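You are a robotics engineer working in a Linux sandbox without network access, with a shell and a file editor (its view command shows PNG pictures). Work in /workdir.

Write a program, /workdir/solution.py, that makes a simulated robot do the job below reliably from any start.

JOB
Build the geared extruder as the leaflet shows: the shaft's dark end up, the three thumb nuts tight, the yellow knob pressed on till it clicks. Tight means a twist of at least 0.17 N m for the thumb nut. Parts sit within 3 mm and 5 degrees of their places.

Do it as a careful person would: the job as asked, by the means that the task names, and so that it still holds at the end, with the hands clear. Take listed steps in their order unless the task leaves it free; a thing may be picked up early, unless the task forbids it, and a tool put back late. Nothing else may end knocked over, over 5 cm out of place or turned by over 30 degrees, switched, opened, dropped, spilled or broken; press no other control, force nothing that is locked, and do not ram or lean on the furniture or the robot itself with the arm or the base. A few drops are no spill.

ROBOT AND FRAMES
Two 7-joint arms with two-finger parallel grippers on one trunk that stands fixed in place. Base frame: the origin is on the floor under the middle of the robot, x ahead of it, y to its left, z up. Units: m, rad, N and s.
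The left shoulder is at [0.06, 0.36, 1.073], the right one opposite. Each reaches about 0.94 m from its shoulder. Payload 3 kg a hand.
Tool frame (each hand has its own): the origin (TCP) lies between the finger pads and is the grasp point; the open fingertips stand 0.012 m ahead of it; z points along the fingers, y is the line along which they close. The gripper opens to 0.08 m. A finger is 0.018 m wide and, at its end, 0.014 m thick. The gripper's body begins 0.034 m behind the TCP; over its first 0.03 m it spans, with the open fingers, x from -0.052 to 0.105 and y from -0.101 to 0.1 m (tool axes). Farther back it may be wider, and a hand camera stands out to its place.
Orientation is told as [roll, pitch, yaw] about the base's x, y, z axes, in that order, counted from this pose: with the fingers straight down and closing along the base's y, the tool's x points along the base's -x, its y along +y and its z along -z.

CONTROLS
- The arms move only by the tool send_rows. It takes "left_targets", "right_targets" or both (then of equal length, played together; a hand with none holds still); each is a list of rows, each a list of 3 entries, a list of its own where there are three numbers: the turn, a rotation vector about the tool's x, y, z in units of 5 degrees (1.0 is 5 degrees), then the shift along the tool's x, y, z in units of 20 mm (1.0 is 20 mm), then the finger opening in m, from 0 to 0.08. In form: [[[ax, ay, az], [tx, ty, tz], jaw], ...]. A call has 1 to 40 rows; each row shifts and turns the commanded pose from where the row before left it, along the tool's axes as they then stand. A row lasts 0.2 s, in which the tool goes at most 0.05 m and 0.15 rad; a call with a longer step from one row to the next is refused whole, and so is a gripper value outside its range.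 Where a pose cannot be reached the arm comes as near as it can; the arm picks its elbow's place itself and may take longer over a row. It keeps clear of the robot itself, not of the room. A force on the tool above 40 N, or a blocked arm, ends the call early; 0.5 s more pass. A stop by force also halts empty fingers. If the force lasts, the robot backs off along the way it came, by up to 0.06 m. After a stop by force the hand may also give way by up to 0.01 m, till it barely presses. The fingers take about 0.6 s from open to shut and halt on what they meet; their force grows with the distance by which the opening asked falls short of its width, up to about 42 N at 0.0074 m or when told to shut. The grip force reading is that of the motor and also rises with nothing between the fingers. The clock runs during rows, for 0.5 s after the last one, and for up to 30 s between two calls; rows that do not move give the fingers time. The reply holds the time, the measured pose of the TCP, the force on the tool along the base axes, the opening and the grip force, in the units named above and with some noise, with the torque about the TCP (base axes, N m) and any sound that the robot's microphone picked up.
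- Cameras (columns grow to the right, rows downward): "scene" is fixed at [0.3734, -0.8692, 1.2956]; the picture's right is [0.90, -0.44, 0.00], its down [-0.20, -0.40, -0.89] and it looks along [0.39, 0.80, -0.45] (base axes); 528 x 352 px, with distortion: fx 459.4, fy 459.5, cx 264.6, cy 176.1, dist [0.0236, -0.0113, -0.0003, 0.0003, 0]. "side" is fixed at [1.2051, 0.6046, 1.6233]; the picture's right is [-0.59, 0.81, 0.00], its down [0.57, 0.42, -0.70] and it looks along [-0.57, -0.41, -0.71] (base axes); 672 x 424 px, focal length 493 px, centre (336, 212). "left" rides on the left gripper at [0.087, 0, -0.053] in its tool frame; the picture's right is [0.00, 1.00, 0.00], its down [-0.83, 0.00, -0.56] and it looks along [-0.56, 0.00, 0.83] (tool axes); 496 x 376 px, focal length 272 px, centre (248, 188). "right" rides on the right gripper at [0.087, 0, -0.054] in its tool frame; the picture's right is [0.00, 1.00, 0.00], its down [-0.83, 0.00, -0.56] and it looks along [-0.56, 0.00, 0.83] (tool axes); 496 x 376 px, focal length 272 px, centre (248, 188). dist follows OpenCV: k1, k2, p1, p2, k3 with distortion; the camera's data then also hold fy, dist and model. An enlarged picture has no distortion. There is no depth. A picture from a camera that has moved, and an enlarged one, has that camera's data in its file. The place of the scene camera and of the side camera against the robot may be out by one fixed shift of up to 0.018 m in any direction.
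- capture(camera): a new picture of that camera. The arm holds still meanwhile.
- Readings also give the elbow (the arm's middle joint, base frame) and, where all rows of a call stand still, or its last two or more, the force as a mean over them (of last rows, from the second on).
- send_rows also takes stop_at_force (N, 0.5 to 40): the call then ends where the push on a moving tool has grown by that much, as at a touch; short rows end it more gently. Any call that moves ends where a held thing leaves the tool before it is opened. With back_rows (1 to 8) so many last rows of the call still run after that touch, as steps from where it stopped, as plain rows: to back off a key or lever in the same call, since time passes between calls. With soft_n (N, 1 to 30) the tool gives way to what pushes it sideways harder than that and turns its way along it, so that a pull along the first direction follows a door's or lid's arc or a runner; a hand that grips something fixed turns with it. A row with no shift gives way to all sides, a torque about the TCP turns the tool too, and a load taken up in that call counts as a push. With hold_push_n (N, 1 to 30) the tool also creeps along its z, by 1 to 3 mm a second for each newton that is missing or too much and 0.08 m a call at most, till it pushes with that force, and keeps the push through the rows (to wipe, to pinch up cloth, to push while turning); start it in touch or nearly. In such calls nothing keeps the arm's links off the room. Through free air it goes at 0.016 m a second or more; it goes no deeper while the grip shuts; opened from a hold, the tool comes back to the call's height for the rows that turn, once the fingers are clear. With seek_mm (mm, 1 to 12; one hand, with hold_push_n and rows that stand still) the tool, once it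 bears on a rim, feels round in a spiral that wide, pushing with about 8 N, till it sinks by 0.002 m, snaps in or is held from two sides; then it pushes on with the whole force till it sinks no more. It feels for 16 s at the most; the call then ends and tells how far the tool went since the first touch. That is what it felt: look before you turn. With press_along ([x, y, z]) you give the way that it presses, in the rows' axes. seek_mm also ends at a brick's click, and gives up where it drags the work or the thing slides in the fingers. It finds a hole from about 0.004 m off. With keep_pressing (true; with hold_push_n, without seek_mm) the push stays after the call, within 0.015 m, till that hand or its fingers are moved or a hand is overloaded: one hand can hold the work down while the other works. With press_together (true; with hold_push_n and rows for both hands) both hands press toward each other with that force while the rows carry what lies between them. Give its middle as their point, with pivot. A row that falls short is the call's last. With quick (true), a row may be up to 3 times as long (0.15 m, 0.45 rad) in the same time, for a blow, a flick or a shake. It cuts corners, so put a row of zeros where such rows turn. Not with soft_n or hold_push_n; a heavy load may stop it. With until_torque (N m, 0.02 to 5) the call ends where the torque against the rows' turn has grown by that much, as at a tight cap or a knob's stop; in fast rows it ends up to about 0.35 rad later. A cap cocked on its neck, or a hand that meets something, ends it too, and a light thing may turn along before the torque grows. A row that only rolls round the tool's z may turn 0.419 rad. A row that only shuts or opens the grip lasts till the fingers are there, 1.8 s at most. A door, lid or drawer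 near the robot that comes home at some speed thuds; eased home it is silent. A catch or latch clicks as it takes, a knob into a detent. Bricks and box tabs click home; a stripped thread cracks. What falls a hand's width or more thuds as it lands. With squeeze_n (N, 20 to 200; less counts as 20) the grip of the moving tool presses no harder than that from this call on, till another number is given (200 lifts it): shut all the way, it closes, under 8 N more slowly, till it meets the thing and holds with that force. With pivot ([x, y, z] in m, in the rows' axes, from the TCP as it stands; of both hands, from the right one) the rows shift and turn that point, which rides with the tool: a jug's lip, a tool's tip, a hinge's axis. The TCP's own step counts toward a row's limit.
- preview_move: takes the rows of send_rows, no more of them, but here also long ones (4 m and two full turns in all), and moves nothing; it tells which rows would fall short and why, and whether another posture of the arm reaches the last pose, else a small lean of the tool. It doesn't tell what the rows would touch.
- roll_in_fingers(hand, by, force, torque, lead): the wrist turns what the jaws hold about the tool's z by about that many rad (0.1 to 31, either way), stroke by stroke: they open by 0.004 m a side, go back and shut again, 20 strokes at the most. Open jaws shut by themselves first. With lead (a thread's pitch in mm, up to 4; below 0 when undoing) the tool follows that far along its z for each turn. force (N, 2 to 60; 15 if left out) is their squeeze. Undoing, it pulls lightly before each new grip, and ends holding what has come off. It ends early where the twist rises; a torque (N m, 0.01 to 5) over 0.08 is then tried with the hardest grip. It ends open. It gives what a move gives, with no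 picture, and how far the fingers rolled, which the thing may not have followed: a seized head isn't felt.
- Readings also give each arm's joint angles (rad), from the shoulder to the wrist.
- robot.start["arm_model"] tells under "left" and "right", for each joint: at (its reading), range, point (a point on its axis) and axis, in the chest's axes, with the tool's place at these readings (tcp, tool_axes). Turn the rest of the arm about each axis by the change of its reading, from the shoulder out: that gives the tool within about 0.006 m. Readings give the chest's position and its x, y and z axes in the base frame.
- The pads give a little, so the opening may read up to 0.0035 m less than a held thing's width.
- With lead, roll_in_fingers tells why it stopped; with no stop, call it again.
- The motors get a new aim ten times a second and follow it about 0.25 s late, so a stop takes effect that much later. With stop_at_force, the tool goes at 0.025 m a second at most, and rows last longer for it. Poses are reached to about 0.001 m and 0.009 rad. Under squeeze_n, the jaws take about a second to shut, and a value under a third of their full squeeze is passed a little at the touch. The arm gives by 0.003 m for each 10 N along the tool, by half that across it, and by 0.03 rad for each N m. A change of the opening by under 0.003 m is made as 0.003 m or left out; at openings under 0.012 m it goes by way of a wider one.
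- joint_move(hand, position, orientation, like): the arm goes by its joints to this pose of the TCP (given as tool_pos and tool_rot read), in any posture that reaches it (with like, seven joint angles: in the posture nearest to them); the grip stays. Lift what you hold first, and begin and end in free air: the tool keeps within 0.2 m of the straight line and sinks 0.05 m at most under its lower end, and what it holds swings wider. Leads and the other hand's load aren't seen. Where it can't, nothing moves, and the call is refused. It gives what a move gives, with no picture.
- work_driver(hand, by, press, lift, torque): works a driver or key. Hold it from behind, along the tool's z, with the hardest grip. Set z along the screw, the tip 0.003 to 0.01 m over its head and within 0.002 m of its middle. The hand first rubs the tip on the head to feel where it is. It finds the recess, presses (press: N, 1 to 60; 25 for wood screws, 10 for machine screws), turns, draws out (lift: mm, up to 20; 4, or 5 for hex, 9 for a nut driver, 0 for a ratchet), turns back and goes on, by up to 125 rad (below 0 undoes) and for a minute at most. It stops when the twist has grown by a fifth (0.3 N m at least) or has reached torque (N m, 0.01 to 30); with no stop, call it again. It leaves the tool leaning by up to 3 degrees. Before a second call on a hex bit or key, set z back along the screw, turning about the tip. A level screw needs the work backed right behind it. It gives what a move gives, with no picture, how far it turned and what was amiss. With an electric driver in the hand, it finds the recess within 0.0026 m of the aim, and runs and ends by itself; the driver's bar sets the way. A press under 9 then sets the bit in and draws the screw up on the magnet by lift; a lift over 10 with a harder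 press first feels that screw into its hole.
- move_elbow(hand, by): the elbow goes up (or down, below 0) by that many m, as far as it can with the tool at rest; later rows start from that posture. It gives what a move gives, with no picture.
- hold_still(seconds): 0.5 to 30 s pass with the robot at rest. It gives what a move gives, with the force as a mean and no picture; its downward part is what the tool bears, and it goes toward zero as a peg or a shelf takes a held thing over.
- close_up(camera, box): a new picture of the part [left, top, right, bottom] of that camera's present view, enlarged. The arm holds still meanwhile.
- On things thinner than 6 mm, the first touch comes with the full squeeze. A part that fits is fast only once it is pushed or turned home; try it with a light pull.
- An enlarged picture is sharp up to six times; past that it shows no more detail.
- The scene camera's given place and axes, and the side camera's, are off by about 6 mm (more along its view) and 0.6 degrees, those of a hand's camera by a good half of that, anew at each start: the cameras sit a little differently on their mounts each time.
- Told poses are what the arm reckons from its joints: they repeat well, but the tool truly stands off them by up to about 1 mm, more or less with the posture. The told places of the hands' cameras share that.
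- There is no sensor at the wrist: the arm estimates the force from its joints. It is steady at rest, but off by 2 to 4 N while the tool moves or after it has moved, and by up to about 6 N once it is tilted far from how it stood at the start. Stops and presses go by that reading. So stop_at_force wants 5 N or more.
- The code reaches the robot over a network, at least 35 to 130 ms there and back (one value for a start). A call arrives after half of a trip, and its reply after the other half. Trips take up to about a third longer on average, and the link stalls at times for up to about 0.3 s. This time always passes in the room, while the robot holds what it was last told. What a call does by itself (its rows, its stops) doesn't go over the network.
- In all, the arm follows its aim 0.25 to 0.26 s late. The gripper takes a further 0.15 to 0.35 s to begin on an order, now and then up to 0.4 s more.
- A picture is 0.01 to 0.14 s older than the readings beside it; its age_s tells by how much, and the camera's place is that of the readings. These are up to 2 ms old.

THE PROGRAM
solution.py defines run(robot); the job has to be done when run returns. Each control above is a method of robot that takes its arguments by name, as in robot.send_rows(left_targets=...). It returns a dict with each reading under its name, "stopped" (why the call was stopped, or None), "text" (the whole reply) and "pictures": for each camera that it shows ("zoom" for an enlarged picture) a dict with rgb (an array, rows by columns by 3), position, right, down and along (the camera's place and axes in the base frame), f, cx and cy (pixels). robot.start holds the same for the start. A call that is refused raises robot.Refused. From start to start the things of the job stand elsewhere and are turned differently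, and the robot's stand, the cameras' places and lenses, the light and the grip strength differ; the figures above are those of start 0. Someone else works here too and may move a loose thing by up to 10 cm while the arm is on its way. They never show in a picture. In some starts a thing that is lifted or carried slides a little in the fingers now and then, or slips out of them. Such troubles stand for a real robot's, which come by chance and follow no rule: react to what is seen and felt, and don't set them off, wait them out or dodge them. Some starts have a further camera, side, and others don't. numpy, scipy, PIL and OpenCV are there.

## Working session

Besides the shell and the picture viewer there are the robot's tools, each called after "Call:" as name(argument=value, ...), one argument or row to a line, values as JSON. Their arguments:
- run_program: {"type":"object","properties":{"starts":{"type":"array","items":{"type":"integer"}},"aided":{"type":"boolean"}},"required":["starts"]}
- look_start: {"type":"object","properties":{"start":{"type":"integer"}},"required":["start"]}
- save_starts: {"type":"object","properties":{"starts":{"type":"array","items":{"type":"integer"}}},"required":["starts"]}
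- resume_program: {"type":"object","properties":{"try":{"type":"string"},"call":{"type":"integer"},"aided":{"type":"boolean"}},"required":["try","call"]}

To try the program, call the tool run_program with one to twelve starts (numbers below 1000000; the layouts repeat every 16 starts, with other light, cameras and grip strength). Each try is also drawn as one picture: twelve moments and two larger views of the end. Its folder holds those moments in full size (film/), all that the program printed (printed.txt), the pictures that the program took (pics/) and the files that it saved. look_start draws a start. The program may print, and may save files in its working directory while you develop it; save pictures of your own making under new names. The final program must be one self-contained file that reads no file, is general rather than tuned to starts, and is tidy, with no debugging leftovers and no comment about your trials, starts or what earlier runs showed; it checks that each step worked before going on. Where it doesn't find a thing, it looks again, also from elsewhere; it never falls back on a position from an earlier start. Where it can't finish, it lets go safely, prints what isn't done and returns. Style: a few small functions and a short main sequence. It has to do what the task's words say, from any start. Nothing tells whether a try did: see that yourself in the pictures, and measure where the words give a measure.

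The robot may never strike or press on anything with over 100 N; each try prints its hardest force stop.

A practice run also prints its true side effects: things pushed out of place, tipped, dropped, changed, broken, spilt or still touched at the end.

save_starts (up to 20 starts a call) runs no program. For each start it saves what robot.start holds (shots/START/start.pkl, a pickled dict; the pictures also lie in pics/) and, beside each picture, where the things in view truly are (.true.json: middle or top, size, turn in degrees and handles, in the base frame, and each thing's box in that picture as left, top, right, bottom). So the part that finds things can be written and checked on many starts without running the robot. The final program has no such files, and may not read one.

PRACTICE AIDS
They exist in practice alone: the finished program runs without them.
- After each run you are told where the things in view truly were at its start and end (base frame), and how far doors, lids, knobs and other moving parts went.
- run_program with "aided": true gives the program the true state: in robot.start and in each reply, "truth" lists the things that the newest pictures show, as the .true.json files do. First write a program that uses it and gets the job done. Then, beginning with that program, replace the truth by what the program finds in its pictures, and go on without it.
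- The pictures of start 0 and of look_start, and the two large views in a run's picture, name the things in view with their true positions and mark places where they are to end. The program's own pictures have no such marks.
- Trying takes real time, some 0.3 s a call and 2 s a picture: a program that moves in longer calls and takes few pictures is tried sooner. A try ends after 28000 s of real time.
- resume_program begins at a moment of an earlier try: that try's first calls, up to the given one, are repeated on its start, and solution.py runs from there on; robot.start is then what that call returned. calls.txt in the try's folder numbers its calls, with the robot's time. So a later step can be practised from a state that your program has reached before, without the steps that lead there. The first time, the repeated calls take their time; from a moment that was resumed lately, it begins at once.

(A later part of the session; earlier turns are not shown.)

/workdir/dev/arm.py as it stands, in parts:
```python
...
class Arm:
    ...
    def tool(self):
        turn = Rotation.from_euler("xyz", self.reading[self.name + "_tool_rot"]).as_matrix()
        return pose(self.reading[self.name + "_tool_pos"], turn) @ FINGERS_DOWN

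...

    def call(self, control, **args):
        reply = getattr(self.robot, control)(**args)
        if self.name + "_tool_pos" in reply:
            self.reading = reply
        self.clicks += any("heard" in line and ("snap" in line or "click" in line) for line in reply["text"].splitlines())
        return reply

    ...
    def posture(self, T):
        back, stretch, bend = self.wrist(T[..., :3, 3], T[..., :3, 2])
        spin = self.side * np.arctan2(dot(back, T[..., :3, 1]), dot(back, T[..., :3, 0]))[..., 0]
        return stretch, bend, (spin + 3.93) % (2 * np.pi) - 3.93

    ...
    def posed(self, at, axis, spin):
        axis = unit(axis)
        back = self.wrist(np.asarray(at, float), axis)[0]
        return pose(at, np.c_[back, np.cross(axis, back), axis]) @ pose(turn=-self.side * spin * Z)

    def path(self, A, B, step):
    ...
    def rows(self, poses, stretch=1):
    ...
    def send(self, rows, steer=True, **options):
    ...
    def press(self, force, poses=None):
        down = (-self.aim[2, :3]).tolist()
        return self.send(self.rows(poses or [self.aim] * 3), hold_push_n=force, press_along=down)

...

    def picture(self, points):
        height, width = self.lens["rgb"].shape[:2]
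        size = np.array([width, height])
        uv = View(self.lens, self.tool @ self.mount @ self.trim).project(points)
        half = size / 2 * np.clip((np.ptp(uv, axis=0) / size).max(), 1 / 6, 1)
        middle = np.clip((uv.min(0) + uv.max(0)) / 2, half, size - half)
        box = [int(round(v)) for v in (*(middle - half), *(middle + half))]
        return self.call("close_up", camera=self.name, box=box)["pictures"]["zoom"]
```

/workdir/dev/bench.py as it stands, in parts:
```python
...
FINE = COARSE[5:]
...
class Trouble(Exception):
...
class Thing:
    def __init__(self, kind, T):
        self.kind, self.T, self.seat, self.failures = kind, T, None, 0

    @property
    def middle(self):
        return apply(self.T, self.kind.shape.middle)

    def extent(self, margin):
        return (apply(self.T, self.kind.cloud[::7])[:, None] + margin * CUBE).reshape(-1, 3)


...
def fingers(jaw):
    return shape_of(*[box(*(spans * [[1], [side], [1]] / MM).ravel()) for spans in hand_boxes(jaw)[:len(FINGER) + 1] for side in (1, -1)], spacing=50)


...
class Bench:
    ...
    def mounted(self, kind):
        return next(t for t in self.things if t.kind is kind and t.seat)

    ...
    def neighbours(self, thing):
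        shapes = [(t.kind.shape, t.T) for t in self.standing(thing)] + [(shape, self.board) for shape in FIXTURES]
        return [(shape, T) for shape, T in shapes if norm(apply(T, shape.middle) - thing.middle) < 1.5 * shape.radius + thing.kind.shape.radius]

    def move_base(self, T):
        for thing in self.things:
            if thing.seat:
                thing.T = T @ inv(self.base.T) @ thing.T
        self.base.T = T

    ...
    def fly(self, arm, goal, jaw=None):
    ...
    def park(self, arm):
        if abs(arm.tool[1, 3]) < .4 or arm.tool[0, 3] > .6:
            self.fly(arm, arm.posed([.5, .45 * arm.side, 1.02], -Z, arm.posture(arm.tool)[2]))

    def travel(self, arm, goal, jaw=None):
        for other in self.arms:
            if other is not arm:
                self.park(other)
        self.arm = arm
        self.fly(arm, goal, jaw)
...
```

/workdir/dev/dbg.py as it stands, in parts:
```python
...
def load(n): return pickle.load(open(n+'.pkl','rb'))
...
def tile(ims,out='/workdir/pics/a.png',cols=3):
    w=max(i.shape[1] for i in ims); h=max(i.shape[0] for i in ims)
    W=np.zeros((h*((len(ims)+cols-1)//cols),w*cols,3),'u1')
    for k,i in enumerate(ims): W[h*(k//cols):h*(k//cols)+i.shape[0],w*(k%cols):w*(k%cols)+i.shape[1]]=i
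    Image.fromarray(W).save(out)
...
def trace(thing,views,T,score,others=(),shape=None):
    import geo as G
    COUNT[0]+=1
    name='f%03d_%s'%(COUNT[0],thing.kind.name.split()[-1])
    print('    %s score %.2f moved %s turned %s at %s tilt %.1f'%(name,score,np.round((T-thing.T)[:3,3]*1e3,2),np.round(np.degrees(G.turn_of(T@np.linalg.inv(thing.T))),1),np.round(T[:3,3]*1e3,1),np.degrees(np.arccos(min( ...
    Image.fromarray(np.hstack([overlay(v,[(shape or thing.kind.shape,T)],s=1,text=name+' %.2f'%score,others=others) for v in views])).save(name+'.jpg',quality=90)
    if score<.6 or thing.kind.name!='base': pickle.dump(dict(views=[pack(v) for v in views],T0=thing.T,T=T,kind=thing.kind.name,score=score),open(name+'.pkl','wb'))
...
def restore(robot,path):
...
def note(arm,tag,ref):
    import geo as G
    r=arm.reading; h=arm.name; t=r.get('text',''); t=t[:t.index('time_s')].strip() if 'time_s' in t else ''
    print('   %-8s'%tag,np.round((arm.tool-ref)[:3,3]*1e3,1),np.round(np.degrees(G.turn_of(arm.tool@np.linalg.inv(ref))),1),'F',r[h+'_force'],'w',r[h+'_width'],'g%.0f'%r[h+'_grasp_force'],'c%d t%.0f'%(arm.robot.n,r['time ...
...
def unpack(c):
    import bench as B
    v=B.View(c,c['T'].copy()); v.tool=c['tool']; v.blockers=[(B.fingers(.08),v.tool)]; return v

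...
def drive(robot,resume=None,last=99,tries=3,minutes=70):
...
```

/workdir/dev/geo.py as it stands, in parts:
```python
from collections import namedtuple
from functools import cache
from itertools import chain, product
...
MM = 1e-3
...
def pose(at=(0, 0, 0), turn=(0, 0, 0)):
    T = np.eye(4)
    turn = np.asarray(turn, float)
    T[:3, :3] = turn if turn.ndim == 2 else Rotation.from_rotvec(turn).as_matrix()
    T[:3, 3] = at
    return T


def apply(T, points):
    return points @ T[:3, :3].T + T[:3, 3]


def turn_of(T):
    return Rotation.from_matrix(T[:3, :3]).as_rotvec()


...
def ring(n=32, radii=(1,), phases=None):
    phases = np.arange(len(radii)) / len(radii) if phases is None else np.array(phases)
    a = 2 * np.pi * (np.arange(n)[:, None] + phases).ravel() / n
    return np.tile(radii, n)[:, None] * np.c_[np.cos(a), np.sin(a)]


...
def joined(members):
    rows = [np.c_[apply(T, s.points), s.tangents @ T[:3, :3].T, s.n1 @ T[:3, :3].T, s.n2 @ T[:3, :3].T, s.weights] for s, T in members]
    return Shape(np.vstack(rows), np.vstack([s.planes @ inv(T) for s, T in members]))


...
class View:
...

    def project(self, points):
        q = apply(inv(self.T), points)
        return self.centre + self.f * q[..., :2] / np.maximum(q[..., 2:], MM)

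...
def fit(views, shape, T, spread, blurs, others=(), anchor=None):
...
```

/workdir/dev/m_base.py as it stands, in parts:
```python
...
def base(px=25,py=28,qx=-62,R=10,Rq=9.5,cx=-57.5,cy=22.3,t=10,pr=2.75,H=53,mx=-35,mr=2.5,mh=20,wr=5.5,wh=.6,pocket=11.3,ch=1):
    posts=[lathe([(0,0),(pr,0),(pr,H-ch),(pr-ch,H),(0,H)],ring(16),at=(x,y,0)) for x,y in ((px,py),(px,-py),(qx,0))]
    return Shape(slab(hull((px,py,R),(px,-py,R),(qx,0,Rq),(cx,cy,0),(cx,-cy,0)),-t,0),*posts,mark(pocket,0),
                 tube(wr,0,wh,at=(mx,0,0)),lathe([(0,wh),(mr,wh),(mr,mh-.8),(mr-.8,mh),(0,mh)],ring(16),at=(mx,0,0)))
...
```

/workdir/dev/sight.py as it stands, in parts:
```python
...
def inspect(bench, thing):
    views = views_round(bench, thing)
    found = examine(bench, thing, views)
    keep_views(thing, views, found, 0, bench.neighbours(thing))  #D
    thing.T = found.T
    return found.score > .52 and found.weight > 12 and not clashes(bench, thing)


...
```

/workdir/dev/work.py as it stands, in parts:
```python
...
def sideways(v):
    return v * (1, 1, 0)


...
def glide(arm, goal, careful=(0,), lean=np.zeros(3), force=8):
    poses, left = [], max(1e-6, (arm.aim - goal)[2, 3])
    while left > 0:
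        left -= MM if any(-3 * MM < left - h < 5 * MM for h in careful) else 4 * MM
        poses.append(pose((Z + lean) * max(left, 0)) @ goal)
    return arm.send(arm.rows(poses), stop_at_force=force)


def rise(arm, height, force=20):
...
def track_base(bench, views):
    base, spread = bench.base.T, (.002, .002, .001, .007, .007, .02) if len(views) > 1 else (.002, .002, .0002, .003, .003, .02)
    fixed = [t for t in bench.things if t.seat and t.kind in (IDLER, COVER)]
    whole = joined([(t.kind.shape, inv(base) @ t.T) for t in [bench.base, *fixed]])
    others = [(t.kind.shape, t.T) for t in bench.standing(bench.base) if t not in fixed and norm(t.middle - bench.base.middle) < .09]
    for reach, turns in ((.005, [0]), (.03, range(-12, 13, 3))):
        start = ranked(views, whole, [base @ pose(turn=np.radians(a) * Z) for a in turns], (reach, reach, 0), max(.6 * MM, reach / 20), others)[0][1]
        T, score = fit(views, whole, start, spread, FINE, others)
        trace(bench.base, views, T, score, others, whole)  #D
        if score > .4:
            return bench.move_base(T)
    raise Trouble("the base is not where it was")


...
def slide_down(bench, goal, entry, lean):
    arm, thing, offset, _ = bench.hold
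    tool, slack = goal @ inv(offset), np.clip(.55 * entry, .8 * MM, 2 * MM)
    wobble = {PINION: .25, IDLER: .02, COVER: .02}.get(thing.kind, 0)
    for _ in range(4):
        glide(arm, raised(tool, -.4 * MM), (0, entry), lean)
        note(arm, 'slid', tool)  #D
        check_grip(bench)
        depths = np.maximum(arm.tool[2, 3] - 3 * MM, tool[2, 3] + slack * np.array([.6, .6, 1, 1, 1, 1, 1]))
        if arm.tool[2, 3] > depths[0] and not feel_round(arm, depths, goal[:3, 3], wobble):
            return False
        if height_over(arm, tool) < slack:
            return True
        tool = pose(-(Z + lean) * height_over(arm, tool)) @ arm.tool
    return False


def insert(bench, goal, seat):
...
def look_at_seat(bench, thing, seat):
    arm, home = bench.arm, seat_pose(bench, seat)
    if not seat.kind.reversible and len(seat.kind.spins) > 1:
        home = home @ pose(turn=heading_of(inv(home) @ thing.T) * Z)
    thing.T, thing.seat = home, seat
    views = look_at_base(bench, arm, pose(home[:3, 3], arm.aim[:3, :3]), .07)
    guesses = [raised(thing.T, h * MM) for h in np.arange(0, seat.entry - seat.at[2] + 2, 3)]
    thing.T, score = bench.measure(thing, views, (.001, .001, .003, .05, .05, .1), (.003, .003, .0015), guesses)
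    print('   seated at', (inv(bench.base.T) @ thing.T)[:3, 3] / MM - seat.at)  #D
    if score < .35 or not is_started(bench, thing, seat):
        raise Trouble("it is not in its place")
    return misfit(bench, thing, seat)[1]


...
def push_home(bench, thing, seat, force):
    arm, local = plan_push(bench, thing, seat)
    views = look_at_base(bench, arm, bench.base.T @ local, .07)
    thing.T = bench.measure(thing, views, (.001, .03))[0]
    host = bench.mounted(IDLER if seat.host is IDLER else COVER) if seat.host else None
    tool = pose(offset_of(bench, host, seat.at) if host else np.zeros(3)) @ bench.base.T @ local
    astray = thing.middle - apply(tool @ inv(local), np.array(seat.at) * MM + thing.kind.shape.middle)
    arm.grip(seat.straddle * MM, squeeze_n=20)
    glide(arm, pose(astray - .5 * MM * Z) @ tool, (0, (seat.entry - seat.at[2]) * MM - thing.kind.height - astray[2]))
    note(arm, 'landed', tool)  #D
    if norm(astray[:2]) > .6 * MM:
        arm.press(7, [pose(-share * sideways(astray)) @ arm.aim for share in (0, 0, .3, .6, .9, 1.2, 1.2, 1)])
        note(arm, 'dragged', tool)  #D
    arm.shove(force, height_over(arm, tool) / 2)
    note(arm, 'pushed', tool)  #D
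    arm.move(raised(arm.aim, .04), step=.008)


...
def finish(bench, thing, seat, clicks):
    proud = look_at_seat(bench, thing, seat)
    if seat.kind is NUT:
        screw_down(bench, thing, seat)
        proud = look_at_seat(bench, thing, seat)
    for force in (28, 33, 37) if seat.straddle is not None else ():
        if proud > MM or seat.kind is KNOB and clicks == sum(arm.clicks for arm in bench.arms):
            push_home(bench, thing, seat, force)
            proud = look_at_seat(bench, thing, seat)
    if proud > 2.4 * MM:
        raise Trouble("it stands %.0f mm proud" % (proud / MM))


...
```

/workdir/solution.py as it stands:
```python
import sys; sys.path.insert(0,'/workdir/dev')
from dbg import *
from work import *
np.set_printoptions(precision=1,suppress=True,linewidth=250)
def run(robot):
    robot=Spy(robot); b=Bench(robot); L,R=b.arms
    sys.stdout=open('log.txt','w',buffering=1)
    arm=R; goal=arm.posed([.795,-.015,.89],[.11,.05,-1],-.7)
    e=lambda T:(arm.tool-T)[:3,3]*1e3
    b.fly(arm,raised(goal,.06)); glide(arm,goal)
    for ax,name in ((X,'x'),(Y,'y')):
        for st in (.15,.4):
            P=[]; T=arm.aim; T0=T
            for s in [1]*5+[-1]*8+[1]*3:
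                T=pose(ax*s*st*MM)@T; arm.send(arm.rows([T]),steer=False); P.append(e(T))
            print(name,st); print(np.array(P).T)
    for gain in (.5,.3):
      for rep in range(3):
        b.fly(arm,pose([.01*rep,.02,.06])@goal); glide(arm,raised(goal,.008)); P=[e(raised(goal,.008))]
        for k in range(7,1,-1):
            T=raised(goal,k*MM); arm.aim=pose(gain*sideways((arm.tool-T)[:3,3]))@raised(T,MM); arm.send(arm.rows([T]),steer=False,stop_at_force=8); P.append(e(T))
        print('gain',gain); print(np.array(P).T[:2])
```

```bash
cd /workdir/runs/033_start67; ls | head -150 | tr '\n' ' '; echo; sed -n '/checkpoint 9 /,$p' log.txt | cut -c1-170
```

```text
calls.txt ck_0.pkl ck_1.pkl ck_10.pkl ck_11.pkl ck_2.pkl ck_3.pkl ck_4.pkl ck_5.pkl ck_6.pkl ck_7.pkl ck_8.pkl ck_9.pkl f001_base.jpg f002_base.jpg f003_base.jpg f004_base.jpg f005_base.jpg f006_base.jpg f007_base.jpg f008_base.jpg f009_base.jpg f010_base.jpg f011_base.jpg f028_bearing.jpg f028_bearing.pkl f029_base.jpg f030_bearing.jpg f030_bearing.pkl f031_base.jpg f032_bearing.jpg f032_bearing.pkl f033_base.jpg f034_bearing.jpg f034_bearing.pkl f035_base.jpg f036_bearing.jpg f036_bearing.pkl f037_shaft.jpg f037_shaft.pkl f038_base.jpg f039_shaft.jpg f039_shaft.pkl f040_base.jpg f041_shaft.jpg f041_shaft.pkl f042_gear.jpg f042_gear.pkl f043_base.jpg f044_shaft.jpg f044_shaft.pkl f045_gear.jpg f045_gear.pkl f046_base.jpg f047_gear.jpg f047_gear.pkl f048_pinion.jpg f048_pinion.pkl f049_base.jpg f050_pinion.jpg f050_pinion.pkl f051_base.jpg f052_pinion.jpg f052_pinion.pkl f053_roller.jpg f053_roller.pkl f054_base.jpg f055_shaft.jpg f055_shaft.pkl f056_roller.jpg f056_roller.pkl f057_base.jpg f058_roller.jpg f058_roller.pkl f059_sleeve.jpg f059_sleeve.pkl f060_base.jpg f061_shaft.jpg f061_shaft.pkl f062_sleeve.jpg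 f062_sleeve.pkl f063_base.jpg f064_sleeve.jpg f064_sleeve.pkl f065_spacer.jpg f065_spacer.pkl f066_base.jpg f067_spacer.jpg f067_spacer.pkl f068_base.jpg f069_spacer.jpg f069_spacer.pkl f070_bridge.jpg f070_bridge.pkl f071_base.jpg f072_bridge.jpg f072_bridge.pkl f073_base.jpg f074_bridge.jpg f074_bridge.pkl f075_bearing.jpg f075_bearing.pkl f076_base.jpg f077_bridge.jpg f077_bridge.pkl f078_bearing.jpg f078_bearing.pkl f079_base.jpg f079_base.pkl f080_bearing.jpg f080_bearing.pkl f081_base.jpg f081_base.pkl f082_bearing.jpg f082_bearing.pkl f083_base.jpg f084_bearing.jpg f084_bearing.pkl f085_base.jpg f085_base.pkl f086_bearing.jpg f086_bearing.pkl f087_base.jpg f088_bearing.jpg f088_bearing.pkl f089_cover.jpg f089_cover.pkl f090_base.jpg f091_cover.jpg f091_cover.pkl f092_base.jpg f093_cover.jpg f093_cover.pkl f094_bearing.jpg f094_bearing.pkl f095_base.jpg f096_shaft.jpg f096_shaft.pkl f097_bearing.jpg f097_bearing.pkl f098_base.jpg f099_bearing.jpg f099_bearing.pkl f100_base.jpg f100_base.pkl f101_bearing.jpg f101_bearing.pkl f102_base.jpg f102_base.pkl f103_bearing.jpg 
== checkpoint 9 call 382 t 683
wall 03:18:04
cover direct right cost 5.4 g 3.7 tilt 0>0 lean 16>16 w18 tcp [ 19.1 -22.3  16.4] z 36.6 closing -139 call 382 cpu 159
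    f089_cover score 0.85 moved [-1.08  0.46 -0.1 ] turned [ 0.1 -0.   0. ] at [ 833.9 -143.3  758.9] tilt 0.1
   at grasp [0.4 0.4 0.6] [-0.1  0.  -0.2] F [1.1, 0.2, 0.6] w 0.0274 g0 c389 t697 
   lifted   [ 0.2  0.6 21.2] [-0.1  0.1 -0.2] F [0.0, 0.7, 0.5] w 0.0169 g23 c391 t700 
    f090_base score 0.75 moved [-0.51 -0.02 -0.16] turned [ 0.2  0.1 -0. ] at [793.7  84.2 797.8] tilt 0.2
    f091_cover score 0.83 moved [0.23 0.13 0.04] turned [ 0.1 -0.  -0.5] at [793.9  83.8 882.9] tilt 0.4
   in hand [-0.26 -0.05  0.03] [ 0.05 -0.08  0.46]
   lean [0. 0. 0.] drop -0.0
   slid     [-0.6 -0.1  0.4] [ 0.1 -0.  -0.1] F [-0.7, 1.3, 1.8] w 0.0169 g23 c398 t714 
    f092_base score 0.77 moved [-0.31 -0.17  0.35] turned [-0.1 -0.3 -0.1] at [793.4  84.  798.1] tilt 0.2
    f093_cover score 0.86 moved [-0.08  0.04  0.  ] turned [-0.   0.1 -0.1] at [793.2  84.  834.7] tilt 0.1
   seated at [-0.04 -0.08  0.  ]
== checkpoint 10 call 404 t 722
wall 03:18:57
bearing direct left cost 4.6 g 2.6 tilt 0>0 lean 0>0 w22 tcp [ 0.  0. 16.] z 43.6 closing -158 call 404 cpu 166
    f094_bearing score 0.72 moved [-0.59  0.35 -0.15] turned [-0.2 -0.1  0.2] at [744.8 345.  754.8] tilt 0.2
   at grasp [ 0.2 -0.3  0.2] [0.2 0.1 0.1] F [0.0, -1.2, 0.0] w 0.0321 g0 c411 t741 
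   lifted   [-0.4 -0.4 19.8] [0.2 0.1 0.1] F [1.1, -0.2, 0.5] w 0.0204 g24 c413 t744 
    f095_base score 0.65 moved [ 0.87 -0.01 -0.58] turned [-0.1 -0.1  0.1] at [794.3  84.  797.6] tilt 0.3
    f096_shaft score 0.64 moved [ 0.01  0.02 -0.05] turned [-1.   0.9  0. ] at [794.4  84.1 791.7] tilt 0.6
    f097_bearing score 0.74 moved [-0.05  0.13 -0.07] turned [-0.1 -0.2 -0.1] at [793.8  84.2 883.3] tilt 0.3
   in hand [-0.    0.14  0.07] [ 0.15 -0.17  0.1 ]
   lean [ 0.22 -0.5   0.  ] drop 4.0
   slid     [ 0.1 -0.1  0.9] [-0.1 -0.   0.2] F [1.1, 0.2, 3.5] w 0.0204 g23 c420 t755 
   feel     [ 0.4 -0.1  0.7] [-0.2 -0.1  0.1] F [0.7, 0.2, 7.4] w 0.0204 g23 c421 t756 
   feel     [ 0.5 -0.1  0.6] [ 0.5 -0.2  0. ] F [-0.3, -0.1, 6.0] w 0.0204 g23 c422 t758 
   feel     [-0.2  0.8  0.2] [-0.   0.1  0.1] F [1.3, 0.2, 5.1] w 0.0204 g23 c423 t759 
    [call 425 stopped: stopped in row 17 (left hand): force]
   shoved   [-0.9 -0.6  3. ] [ 0. -0. -0.] F [-0.4, 0.2, 4.6] w 0.0206 g24 c425 t764 
    f098_base score 0.68 moved [-0.48  1.    0.13] turned [-0.2  0.1  0.1] at [793.8  85.  797.7] tilt 0.4
    f099_bearing score 0.63 moved [ 0.23 -0.45  5.12] turned [-1.   2.2  0.3] at [793.9  84.7 842.4] tilt 2.2
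   seated at [0.46 0.26 5.12]
   push left cost 2.4 pitch -2 roll 0.2 stretch 0.691
    f100_base score 0.57 moved [-0.41  0.36  0.84] turned [0.1 0.1 0.1] at [793.4  85.4 798.5] tilt 0.3
    f101_bearing score 0.61 moved [ 0.19  0.03 -0.51] turned [0.2 0.3 0.2] at [793.7  85.  842.7] tilt 2.5
   landed   [0.6 0.1 5.6] [-0. -0. -0.] F [0.3, -1.0, 2.5] w 0.0108 g0 c437 t784 
   dragged  [0.5 0.1 4.8] [-0.  -0.2 -0. ] F [0.2, -1.3, 6.9] w 0.0109 g0 c438 t786 
    [call 439 stopped: stopped in row 12 (left hand): force]
   pushed   [1.6 0.2 4.1] [-0.3 -0.7 -0. ] F [-0.2, -0.9, 1.9] w 0.0108 g0 c439 t789 
    f102_base score 0.48 moved [-0.07 -0.06  0.3 ] turned [0.  0.2 0.3] at [793.3  85.3 798.8] tilt 0.1
    f103_bearing score 0.63 moved [ 1.01 -0.43  3.55] turned [-1.5 -1.2  1.4] at [794.4  84.9 842. ] tilt 2.0
   seated at [0.44 1.   3.55]
   push left cost 2.5 pitch -2 roll -0.0 stretch 0.692
    f104_base score 0.52 moved [ 0.35 -0.39 -0.61] turned [0.  0.2 0. ] at [793.7  84.9 798.2] tilt 0.2
    f105_bearing score 0.57 moved [ 0.01 -0.22  0.15] turned [-0.5  0.1  0.3] at [794.8  84.3 841.5] tilt 2.3
   landed   [ 1.6 -0.6  4.6] [-0.1 -0.1  0.1] F [0.5, 0.7, 3.1] w 0.0108 g0 c450 t806 
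   dragged  [ 0.9 -1.1  4.2] [-0.1 -0.2  0.1] F [1.1, -0.1, 7.0] w 0.0111 g1 c451 t808 
    [call 452 stopped: stopped in row 15 (left hand): the force on the tool passed its limit at 41 N (the readings are from after the stop)]
   pushed   [ 1.5 -0.9  0.4] [-0.2 -1.   0.2] F [1.5, -0.7, 3.9] w 0.0111 g2 c452 t812 
    f106_base score 0.43 moved [-0.23  0.44  0.76] turned [-0.1 -0.   0. ] at [793.5  85.3 799. ] tilt 0.2
    f107_bearing score 0.69 moved [ 0.38 -0.36 -0.51] turned [-1.1 -0.7  0.2] at [794.   85.1 838.1] tilt 1.4
   seated at [ 0.36  0.38 -0.51]
== checkpoint 11 call 457 t 818
wall 03:24:23
ALL DONE
03:24:25 172.974680184
```

View /workdir/start0/pics/000_side.png

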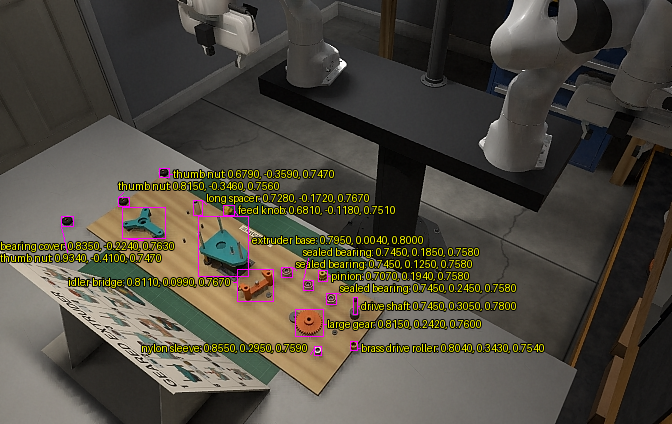

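```bash
cd /workdir/runs/033_start67; python3 -c "
from PIL import Image
import numpy as np
ims=[np.array(Image.open(f)) for f in ('f098_base.jpg','f106_base.jpg')]
Image.fromarray(np.vstack(ims)).resize((1488,1128),Image.BICUBIC).save('/workdir/pics/a.png')"
```

```text
(no output)
```

View /workdir/pics/a.png

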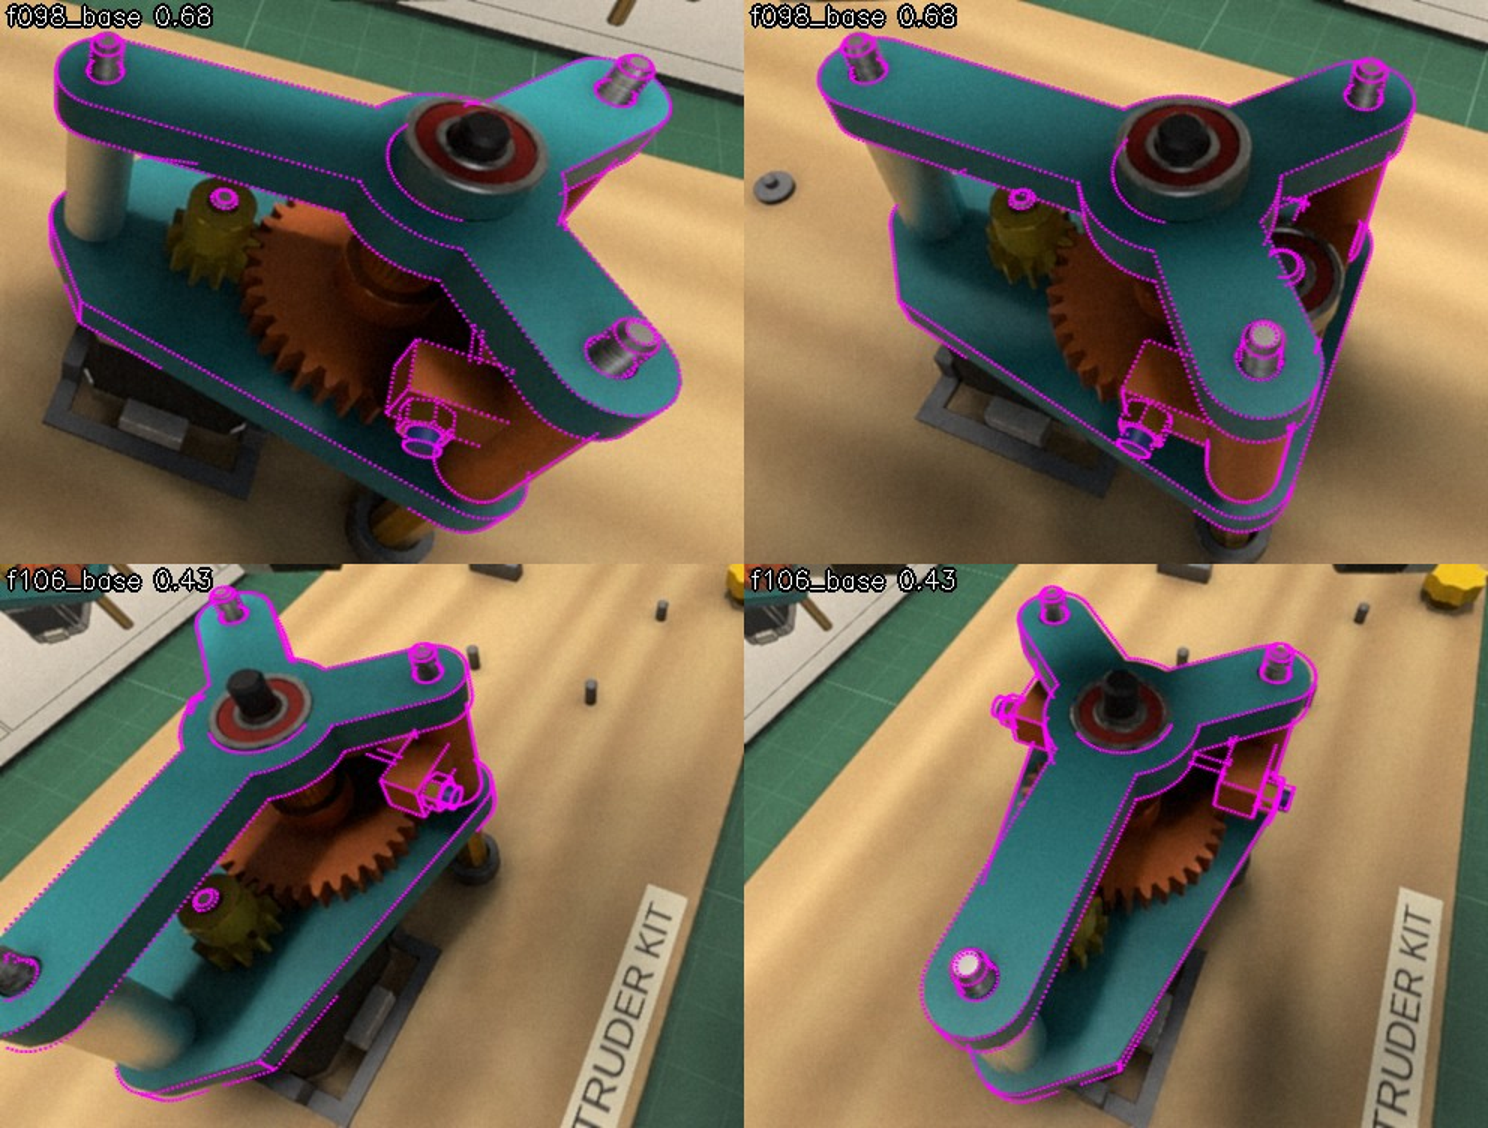

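```bash
cd /workdir/dev; cat > t_cov.py <<'EOF'
from dbg import *
from work import *
np.set_printoptions(precision=2,suppress=True,linewidth=190)
R='/workdir/runs/033_start67/'
ck=pickle.load(open(R+'ck_11.pkl','rb')); K={k.name:k for k in KINDS}
things=[(K[n],inv(ck['base'])@T) for n,T,s in ck['things'] if s]
for k,T in things: print(k.name,T[:3,3]*1e3,np.degrees(turn_of(T)))
for f in ('f100','f102','f104','f106'):
    c=load(R+f+'_base'); views=[unpack(v) for v in c['views']]
    for v in views: v.blockers=[(fingers(.07),v.tool)]
    B=c['T']
    print(f,c['score'])
    whole=joined([(BASE.shape,np.eye(4))]+[(k.shape,T) for k,T in things if k in (IDLER,COVER)])
    for vs,name in (([views[0]],'a'),([views[1]],'b'),(views,'ab')):
        oth=[(k.shape,B@T) for k,T in things if k not in (IDLER,COVER)]
        T,s=fit(vs,whole,B,(.002,.002,.002,.007,.007,.02),FINE,oth); print('  whole',name,'%.2f'%s,(T-B)[:3,3]*1e3,np.degrees(turn_of(T@inv(B))))
        for kind,L in [(BASE,np.eye(4))]+[t for t in things if t[0] is COVER]:
            oth=[(k.shape,B@T) for k,T in things+[(BASE,np.eye(4))] if k is not kind]
            T,s=fit(vs,kind.shape,B@L,(.002,.002,.002,.007,.007,.02),FINE,oth); print('       ',kind.name,name,'%.2f'%s,(T-B@L)[:3,3]*1e3,np.degrees(turn_of(T@inv(B@L))))
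EOF
python3 t_cov.py
```

```text
cover [-0.04 -0.08 36.6 ] [-0.13 -0.04 -0.07]
large gear [-0.22  0.08  1.1 ] [ 0.03 -0.17 82.35]
idler bridge [24.21  0.06  0.13] [ 0.24 -0.06 -0.2 ]
bearing [ 0.36  0.38 39.09] [ 0.73 -1.09  0.16]
bearing [ 0.18  0.43 -5.52] [ 0.91 -0.99  0.13]
bearing [20.07  0.03 18.93] [ 0.45  0.93 -1.11]
pinion [-34.84   0.05   1.18] [ 0.16 -0.58  0.35]
brass roller [ 0.82 -0.25 17.19] [0.52 0.94 0.04]
nylon sleeve [ 0.82 -0.3  28.21] [-1.93 -0.3  -0.61]
shaft [-0.06  0.08 -5.91] [ 0.27  0.52 82.98]
long spacer [-62.05   0.32   0.75] [-0.02 -0.13 -0.1 ]
f100 0.5725455055878552
  whole a 0.70 [ 0.74 -0.36 -0.79] [ 0.07 -0.14  0.07]
        base a 0.75 [ 0.8  -0.36 -0.85] [ 0.09 -0.09  0.12]
        cover a 0.79 [ 0.93 -0.47 -1.07] [ 0.01 -0.22  0.07]
  whole b 0.70 [ 0.14 -0.33 -0.94] [-0.01  0.14  0.01]
        base b 0.63 [ 0.16 -0.3  -0.78] [-0.08  0.12 -0.09]
        cover b 0.81 [ 0.32 -0.35 -1.06] [0.17 0.05 0.17]
  whole ab 0.56 [-0.    0.    0.01] [ 0.01 -0.01  0.  ]
        base ab 0.47 [-0.21 -0.12  0.9 ] [-0.5  -0.08 -0.25]
        cover ab 0.71 [ 0.15 -0.05 -0.33] [ 0.34 -0.07  0.23]
f102 0.47857024843560525
  whole a 0.64 [ 0.76 -0.4  -0.81] [ 0.09 -0.14  0.13]
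        base a 0.74 [ 0.82 -0.33 -1.15] [ 0.08 -0.21 -0.19]
        cover a 0.81 [ 1.26 -0.76 -1.24] [-0.04 -0.37  0.3 ]
  whole b 0.59 [ 0.07 -0.26 -0.91] [0.17 0.23 0.03]
        base b 0.57 [ 0.12 -0.15 -0.91] [-0.07  0.03 -0.41]
        cover b 0.81 [ 0.59 -0.62 -1.22] [ 0.15 -0.04  0.42]
  whole ab 0.48 [-0.01  0.    0.01] [0.04 0.02 0.03]
        base ab 0.46 [-0.27 -0.13  0.97] [-0.48 -0.02 -0.43]
        cover ab 0.70 [ 0.4  -0.29 -0.46] [ 0.33 -0.19  0.47]
f104 0.5239631193688735
  whole a 0.62 [ 0.31 -0.25 -0.1 ] [-0.01 -0.26  0.06]
        base a 0.71 [ 0.37 -0.19 -0.41] [ 0.04 -0.32 -0.18]
        cover a 0.80 [ 0.77 -0.6  -0.6 ] [-0.07 -0.53  0.3 ]
  whole b 0.60 [ 0.04  0.18 -0.54] [ 0.25  0.08 -0.02]
        base b 0.64 [ 0.06  0.23 -0.51] [-0.13 -0.15 -0.45]
        cover b 0.81 [ 0.4  -0.16 -0.76] [ 0.17 -0.14  0.33]
  whole ab 0.52 [ 0.  0. -0.] [0.01 0.   0.  ]
        base ab 0.53 [-0.01  0.13  0.04] [-0.1 -0.2 -0.4]
        cover ab 0.72 [ 0.34 -0.14 -0.32] [ 0.24 -0.24  0.38]
f106 0.42514585718969944
  whole a 0.56 [ 0.93 -0.6  -1.02] [-0.08 -0.09 -0.  ]
        base a 0.74 [ 0.94 -0.56 -1.3 ] [ 0.12 -0.29 -0.24]
        cover a 0.79 [ 1.42 -0.74 -1.37] [ 0.02 -0.42  0.39]
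  whole b 0.55 [ 0.15 -0.27 -1.11] [ 0.05  0.2  -0.03]
        base b 0.58 [ 0.23 -0.25 -1.11] [-0.02 -0.09 -0.44]
        cover b 0.82 [ 0.7  -0.47 -1.37] [ 0.15 -0.11  0.45]
  whole ab 0.42 [-0.01  0.01  0.03] [-0.04  0.01 -0.01]
        base ab 0.40 [-0.2  -0.09  0.75] [-0.25 -0.25 -0.54]
        cover ab 0.68 [ 0.47 -0.12 -0.51] [ 0.34 -0.16  0.52]
```

```bash
cd /workdir/runs; ls 034*; cat 034*/log.txt | head -40 | cut -c1-220; cat 034*/calls.txt | head -20 | cut -c1-200; grep -n "joint_move" -r 034*/calls.txt | cut -c1-400
```

```text
calls.txt
film
film.png
log.txt
pics
printed.txt
solution.py
still [ 0.1 -0.1 -0.8] [ 0.1 -0.1 -0.6] [ 0.1 -0.1 -0.6] [ 0.1 -0.1 -0.6]
down  [ 0.1 -0.1  0.4] [0.3 0.  0.1] [ 0.3 -0.1  0.4] [ 0.2 -0.1  0.2] [0.3 0.1 0. ] [ 0.2 -0.1  0.3]
servo [ 0.  -0.2  0. ] [ 0.  -0.4  0. ] [-0.8  0.4  0. ] [ 0.9  0.2 -0.3] [ 0.  -0.2 -0.5]
sv+dn [-0.1  0.1  0.5] [ 0.  -0.1  0.1] [-0.1  0.3  0.2] [-0.2  0.1 -0.2] [ 0.3 -0.3  0.2]
still [-0.2  0.2 -0.3] [-0.2  0.2 -0.1] [-0.2  0.2 -0.2] [-0.2  0.2 -0.1]
down  [-0.3  0.4 -0.4] [-0.6  0.2 -0.3] [-0.4  0.  -0.4] [-0.3  0.  -0.4] [-0.6  0.  -0.5] [-0.6  0.1 -0.6]
servo [ 0.2 -0.6  0.2] [0.2 0.8 0.1] [ 0.  -0.8  0.2] [ 0.4  0.6 -0.6] [-0.5 -0.4  0.4]
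sv+dn [0.3 0.2 0.5] [ 0.2  0.1 -0.7] [ 0.3 -0.1  0.3] [-0.1 -0.2 -0.3] [-0.2  0.1  0.8]
still [-0.3  0.5 -0.7] [-0.3  0.5 -0.5] [-0.3  0.6 -0.5] [-0.3  0.5 -0.5]
down  [-0.3  0.5  0.5] [-0.3  0.3  0.1] [-0.3  0.5  0. ] [-0.4  0.4 -0.3] [-0.1  0.5 -0.2] [-0.4  0.5 -0.3]
servo [0.  0.4 0.4] [-0.3 -0.1  0.1] [ 0.3 -0.7  0. ] [ 0.1  0.4 -0.4] [-0.4  0.  -0.1]
sv+dn [ 0.4 -0.5  0.5] [-0.4  0.7  0. ] [0.7 0.  0. ] [-0.5  0.8 -0.1] [-0.2 -0.9 -0.9]
still [-0.2 -0.5 -0.2] [-0.2 -0.5 -0.1] [-0.2 -0.4 -0.1] [-0.2 -0.5 -0.1]
down  [-0.2 -0.5 -0.3] [-0.3 -0.6 -0.3] [-0.3 -0.5 -0.3] [-0.2 -0.4 -0.5] [-0.4 -0.4 -0.7] [-0.4 -0.4 -0.6]
servo [0.3 0.3 0. ] [-0.2 -0.7  0.7] [ 0.4  0.4 -0.6] [-0.2 -0.5  0.7] [-0.1  0.6 -1.4]
sv+dn [ 0.1 -0.4  0.9] [ 0.1 -0.1 -0.3] [-0.3  0.3 -0.3] [-0.3  0.3  0.7] [ 0.6 -0.4 -0.5]
[-0.19  0.18 -0.14  1.97  0.03  1.   -0.02]
[ 0.89  1.12 -1.65  1.88  1.11  1.51 -0.67]
[ 0.19  0.21 -0.54  1.97  0.12  1.   -0.09] ight_wrist_torque: [-0.02, 0.05, -0.05]
right_width: 0.08
right_grasp_force: 0.1
right_joint angles: [0.19, 0.211, -0.543, 1.965, 0.124, 1.005, -0.087]
right_elbow: [0.201, -0.3761, 1.367]
chest position: [-0.0001, 0.0001, 1.073]
chest axes: [[1.0, 0.0, 0.0001], [0.0, 1.0, 0.0], [-0.0001, 0.0, 1.0]]
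1 2.4 s send_rows
2 5.1 s send_rows
3 8.5 s send_rows
4 12.0 s send_rows
5 13.0 s send_rows
6 13.9 s send_rows
7 14.9 s send_rows
8 15.6 s send_rows
9 16.3 s send_rows
10 17.1 s send_rows
11 17.8 s send_rows
12 18.6 s send_rows
13 19.3 s send_rows
14 20.1 s send_rows
15 20.8 s send_rows
16 21.5 s send_rows
17 22.3 s send_rows
18 23.0 s send_rows
19 23.8 s send_rows
20 24.5 s send_rows
89:89 101.2 s joint_move
```

```bash
cd /workdir/runs; tail -15 034*/solution.py | cut -c1-260
```

```text
            E=[]
            for k in range(5,-1,-1):
                T=raised(goal,k*MM); arm.send(arm.rows([T]),steer=False); E.append(e(T))
            print('down ',*E)
            E=[]
            for k in range(5):
                arm.aim=arm.tool; arm.send(arm.rows([goal]),steer=False); E.append(e(goal))
            print('servo',*E)
            E=[]
            for k in range(5):
                arm.aim=arm.tool; T=raised(goal,-k*MM); arm.send(arm.rows([T]),steer=False,stop_at_force=8); E.append(e(T))
            print('sv+dn',*E)
    b.fly(arm,arm.posed([.62,-.55,1.02],-Z,0)); print(q(arm))
    r=arm.call('move_elbow',hand='right',by=-.15); print(q(arm))
    r=arm.call('joint_move',hand='right',position=arm.reading['right_tool_pos'],orientation=arm.reading['right_tool_rot'],like=[0,.3,0,1.9,0,1,float(q(arm)[6])]); print(q(arm),r['text'][-300:])
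```

```bash
cd /workdir/dev; python3 - <<'EOF'
import re
def sub(f,a,b):
    s=open(f).read(); assert s.count(a)==1,(f,a,s.count(a)); open(f,'w').write(s.replace(a,b))
sub('geo.py','''    def project(self, points):
        q = apply(inv(self.T), points)''','''    def shift(self, T):
        self.T, self.blockers = T @ self.T, [(shape, T @ S) for shape, S in self.blockers]

    def project(self, points):
        q = apply(inv(self.T), points)''')
sub('arm.py','''    def call(self, control, **args):''','''    @property
    def is_twisted(self):
        return abs(self.reading[self.name + "_joint angles"][2]) > 1.2

    def call(self, control, **args):''')
sub('arm.py','''    def picture(self, points):''','''    def untwist(self):
        where, turn, joints = (self.reading[self.name + key] for key in ("_tool_pos", "_tool_rot", "_joint angles"))
        with suppress(self.robot.Refused):
            self.call("joint_move", hand=self.name, position=where, orientation=turn, like=[0, .3, 0, 1.9, 0, 1, joints[6]])
            self.aim = self.tool

    def picture(self, points):''')
sub('geo.py','from functools import cache','from contextlib import suppress\nfrom functools import cache')
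sub('bench.py','''        if abs(arm.tool[1, 3]) < .4 or arm.tool[0, 3] > .6:
            self.fly(arm, arm.posed([.5, .45 * arm.side, 1.02], -Z, arm.posture(arm.tool)[2]))

    def travel(self, arm, goal, jaw=None):
        for other in self.arms:
            if other is not arm:
                self.park(other)
''','''        if arm.side * arm.tool[1, 3] < .5 or arm.tool[0, 3] > .65:
            self.fly(arm, arm.posed([.62, .55 * arm.side, 1.02], -Z, np.clip(arm.posture(arm.tool)[2], -2.4, .8)))
        if arm.is_twisted:
            arm.untwist()

    def travel(self, arm, goal, jaw=None):
        for other in self.arms:
            if other is not arm or arm.is_twisted and not self.hold:
                self.park(other)
''')
sub('sight.py','found.score > .52 and','found.score > .45 and')
sub('work.py','''    return arm.send(arm.rows(poses), stop_at_force=force)

''','''    stopped = arm.send(arm.rows(poses), stop_at_force=force)
    if not stopped and norm((arm.tool - goal)[:2, 3]) > 4 * MM:
        raise Trouble("the arm does not get there")
    return stopped


def line_up(arm, goal, height, lean=np.zeros(3)):
    for left in height + MM * np.arange(7, 1, -1):
        T = pose((Z + lean) * left) @ goal
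        if glide(arm, T, ()) or norm((arm.tool - T)[:2, 3]) < .25 * MM:
            break
    note(arm, 'lined %d' % round((left - height) / MM), T)  #D

''')
sub('work.py','''    base, spread = bench.base.T, (.002, .002, .001, .007, .007, .02) if len(views) > 1 else (.002, .002, .0002, .003, .003, .02)
''','''    base = bench.base.T
''')
sub('work.py','''        T, score = fit(views, whole, start, spread, FINE, others)
        trace(bench.base, views, T, score, others, whole)  #D
        if score > .4:
            return bench.move_base(T)
    raise Trouble("the base is not where it was")
''','''        poses, scores = zip(*(fit([view], whole, start, (.002, .002, .0004, .004, .004, .02), FINE, others) for view in views))
        if np.mean(scores) > .42:
            break
        trace(bench.base, views, poses[-1], np.mean(scores), others, whole)  #D
    else:
        raise Trouble("the base is not where it was")
    for view, T in zip(views, poses):
        view.shift(poses[-1] @ inv(T))
    trace(bench.base, views, poses[-1], np.mean(scores), others, whole)  #D
    bench.move_base(poses[-1])
    for thing in fixed:
        thing.T = fit(views, thing.kind.shape, thing.T, (.0003, .0003, .0001, .002, .002, .01), FINE[3:], bench.neighbours(thing))[0]
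''')
sub('work.py','''    wobble = {PINION: .25, IDLER: .02, COVER: .02}.get(thing.kind, 0)
''','''    wobble = {PINION: .25, IDLER: .02, COVER: .02}.get(thing.kind, 0)
    line_up(arm, tool, entry, lean)
''')
sub('work.py','if score < .35 or not is_started','if score < .45 or not is_started')
sub('work.py','''    glide(arm, pose(astray - .5 * MM * Z) @ tool, (0, (seat.entry - seat.at[2]) * MM - thing.kind.height - astray[2]))
    note(arm, 'landed', tool)  #D
    if norm(astray[:2]) > .6 * MM:
        arm.press(7, [pose(-share * sideways(astray)) @ arm.aim for share in (0, 0, .3, .6, .9, 1.2, 1.2, 1)])
        note(arm, 'dragged', tool)  #D
''','''    landing, tip = pose(astray - .5 * MM * Z) @ tool, max(0, (seat.entry - seat.at[2]) * MM - thing.kind.height - astray[2])
    line_up(arm, landing, tip + MM)
    glide(arm, landing, (0, tip))
    note(arm, 'landed', tool)  #D
    arm.press(12, [arm.aim] * 2 + [pose(swing - share * sideways(astray)) @ arm.aim for swing, share in zip(RUB, [.3, .6] + [1] * len(RUB))])
    note(arm, 'rubbed', tool)  #D
''')
sub('work.py','''POKES = ''','''RUB = np.c_[np.tile(ring(10), (2, 1)), np.zeros(20)] * np.interp(range(20), (1, 4, 15, 18), (0, 1.4 * MM, 1.4 * MM, 0))[:, None]
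POKES = ''')
sub('work.py','for force in (28, 33, 37) if','for force in (28, 33, 37, 37) if')
EOF
cat > /workdir/solution.py <<'EOF'
import sys; sys.path.insert(0,'/workdir/dev')
from dbg import drive
def run(robot):
    drive(robot, resume='/workdir/runs/033_start67/ck_11.pkl', minutes=60)
EOF
cat > t_trk.py <<'EOF'
from dbg import *
from work import *
import time, bench as B_, work as W_
np.set_printoptions(precision=2,suppress=True,linewidth=190)
R='/workdir/runs/033_start67/'
class Rb: start=pickle.load(open('/workdir/shots/0/start.pkl','rb')); Refused=Exception
os.chdir('/tmp')
rb,b=restore(Rb,R+'ck_11.pkl')
for f in ('f100','f102','f104','f106','f106'):
    c=load(R+f+'_base'); views=[unpack(v) for v in c['views']]
    for v in views: v.blockers=[(fingers(.07),v.tool)]
    t=time.time(); track_base(b,views); C=inv(b.base.T)@b.mounted(COVER).T; print(f,c['score'],C[:3,3]*1e3,np.degrees(turn_of(C)),time.time()-t)
EOF
python3 t_trk.py
```

```text
    f001_base score 0.65 moved [-0.09 -0.05 -0.88] turned [-0.  -0.2 -0.4] at [793.4  85.3 798.1] tilt 0.2
f100 0.5725455055878552 [-0.07 -0.04 36.53] [-0.09  0.02  0.04] 1.0292980670928955
    f002_base score 0.64 moved [ 0.07 -0.28 -0.11] turned [0.2 0.2 0.3] at [793.4  85.  798. ] tilt 0.2
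f102 0.47857024843560525 [ 0.07  0.14 36.5 ] [-0.    0.02  0.29] 0.9494352340698242
    f003_base score 0.69 moved [ 0.37  0.08 -0.2 ] turned [ 0.1 -0.1 -0.1] at [793.8  85.1 797.8] tilt 0.2
f104 0.5239631193688735 [ 0.1   0.18 36.51] [0.08 0.02 0.38] 0.9220380783081055
    f004_base score 0.69 moved [-0.03 -0.05 -0.01] turned [-0.2  0.1 -0. ] at [793.8  85.1 797.8] tilt 0.2
f106 0.42514585718969944 [ 0.04  0.26 36.54] [0.13 0.03 0.52] 0.9980208873748779
    f005_base score 0.71 moved [ 0.04 -0.03 -0.04] turned [ 0.  -0.1 -0. ] at [793.8  85.  797.7] tilt 0.2
f106 0.42514585718969944 [ 0.02  0.28 36.56] [0.16 0.03 0.58] 0.9790959358215332
```

Call:
resume_program(
  try="033_start67",
  call=457,
)

```text
start 67: the program ran to its end; ended at 1501 s after 348 calls; force stops 1, the hardest at 41 N; side effects: none; picture: runs/036_start67/film.png
truly, at the start (base frame, m): sealed bearing middle [0.745, 0.225, 0.758], turned -90.0 degrees; sealed bearing middle [0.745, 0.285, 0.758], turned -90.0 degrees; sealed bearing middle [0.745, 0.345, 0.758], turned -90.0 degrees; drive shaft middle [0.745, 0.405, 0.78], turned -90.0 degrees; large gear middle [0.841, 0.268, 0.757], turned -105.0 degrees; pinion middle [0.81, 0.207, 0.758], turned -94.0 degrees; brass drive roller middle [0.693, 0.402, 0.754], turned 39.0 degrees; nylon sleeve middle [0.855, 0.395, 0.759], turned -90.0 degrees; idler bridge middle [0.687, -0.023, 0.756], turned -53.0 degrees; long spacer middle [0.704, 0.08, 0.767], turned -12.0 degrees; bearing cover middle [0.835, -0.124, 0.763], turned -90.0 degrees; thumb nut middle [0.676, -0.302, 0.747], turned 175.0 degrees; thumb nut middle [0.743, -0.292, 0.747], turned 70.0 degrees; thumb nut middle [0.862, -0.247, 0.756], turned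 -176.0 degrees; feed knob middle [0.709, -0.121, 0.757], turned -71.0 degrees
truly, at the end (base frame, m): sealed bearing middle [0.796, 0.082, 0.795], turned -83.0 degrees; sealed bearing middle [0.796, 0.062, 0.82], turned -151.0 degrees; sealed bearing middle [0.796, 0.082, 0.841], turned -91.0 degrees; drive shaft middle [0.796, 0.082, 0.823], turned -175.0 degrees; large gear middle [0.796, 0.082, 0.807], turned -104.0 degrees; pinion middle [0.796, 0.117, 0.808], turned -84.0 degrees; brass drive roller middle [0.796, 0.082, 0.82], turned -46.0 degrees; nylon sleeve middle [0.796, 0.082, 0.83], turned -108.0 degrees; idler bridge middle [0.796, 0.065, 0.816], turned -91.0 degrees; long spacer middle [0.797, 0.144, 0.816], turned -143.0 degrees; bearing cover middle [0.796, 0.1, 0.839], turned -91.0 degrees; thumb nut middle [0.797, 0.144, 0.851], turned -60.0 degrees; thumb nut middle [0.767, 0.059, 0.851], turned -177.0 degrees; thumb nut middle [0.823, 0.058, 0.851], turned 158.0 degrees; feed knob middle [0.796, 0.082, 0.855], turned -1.0 degrees
```

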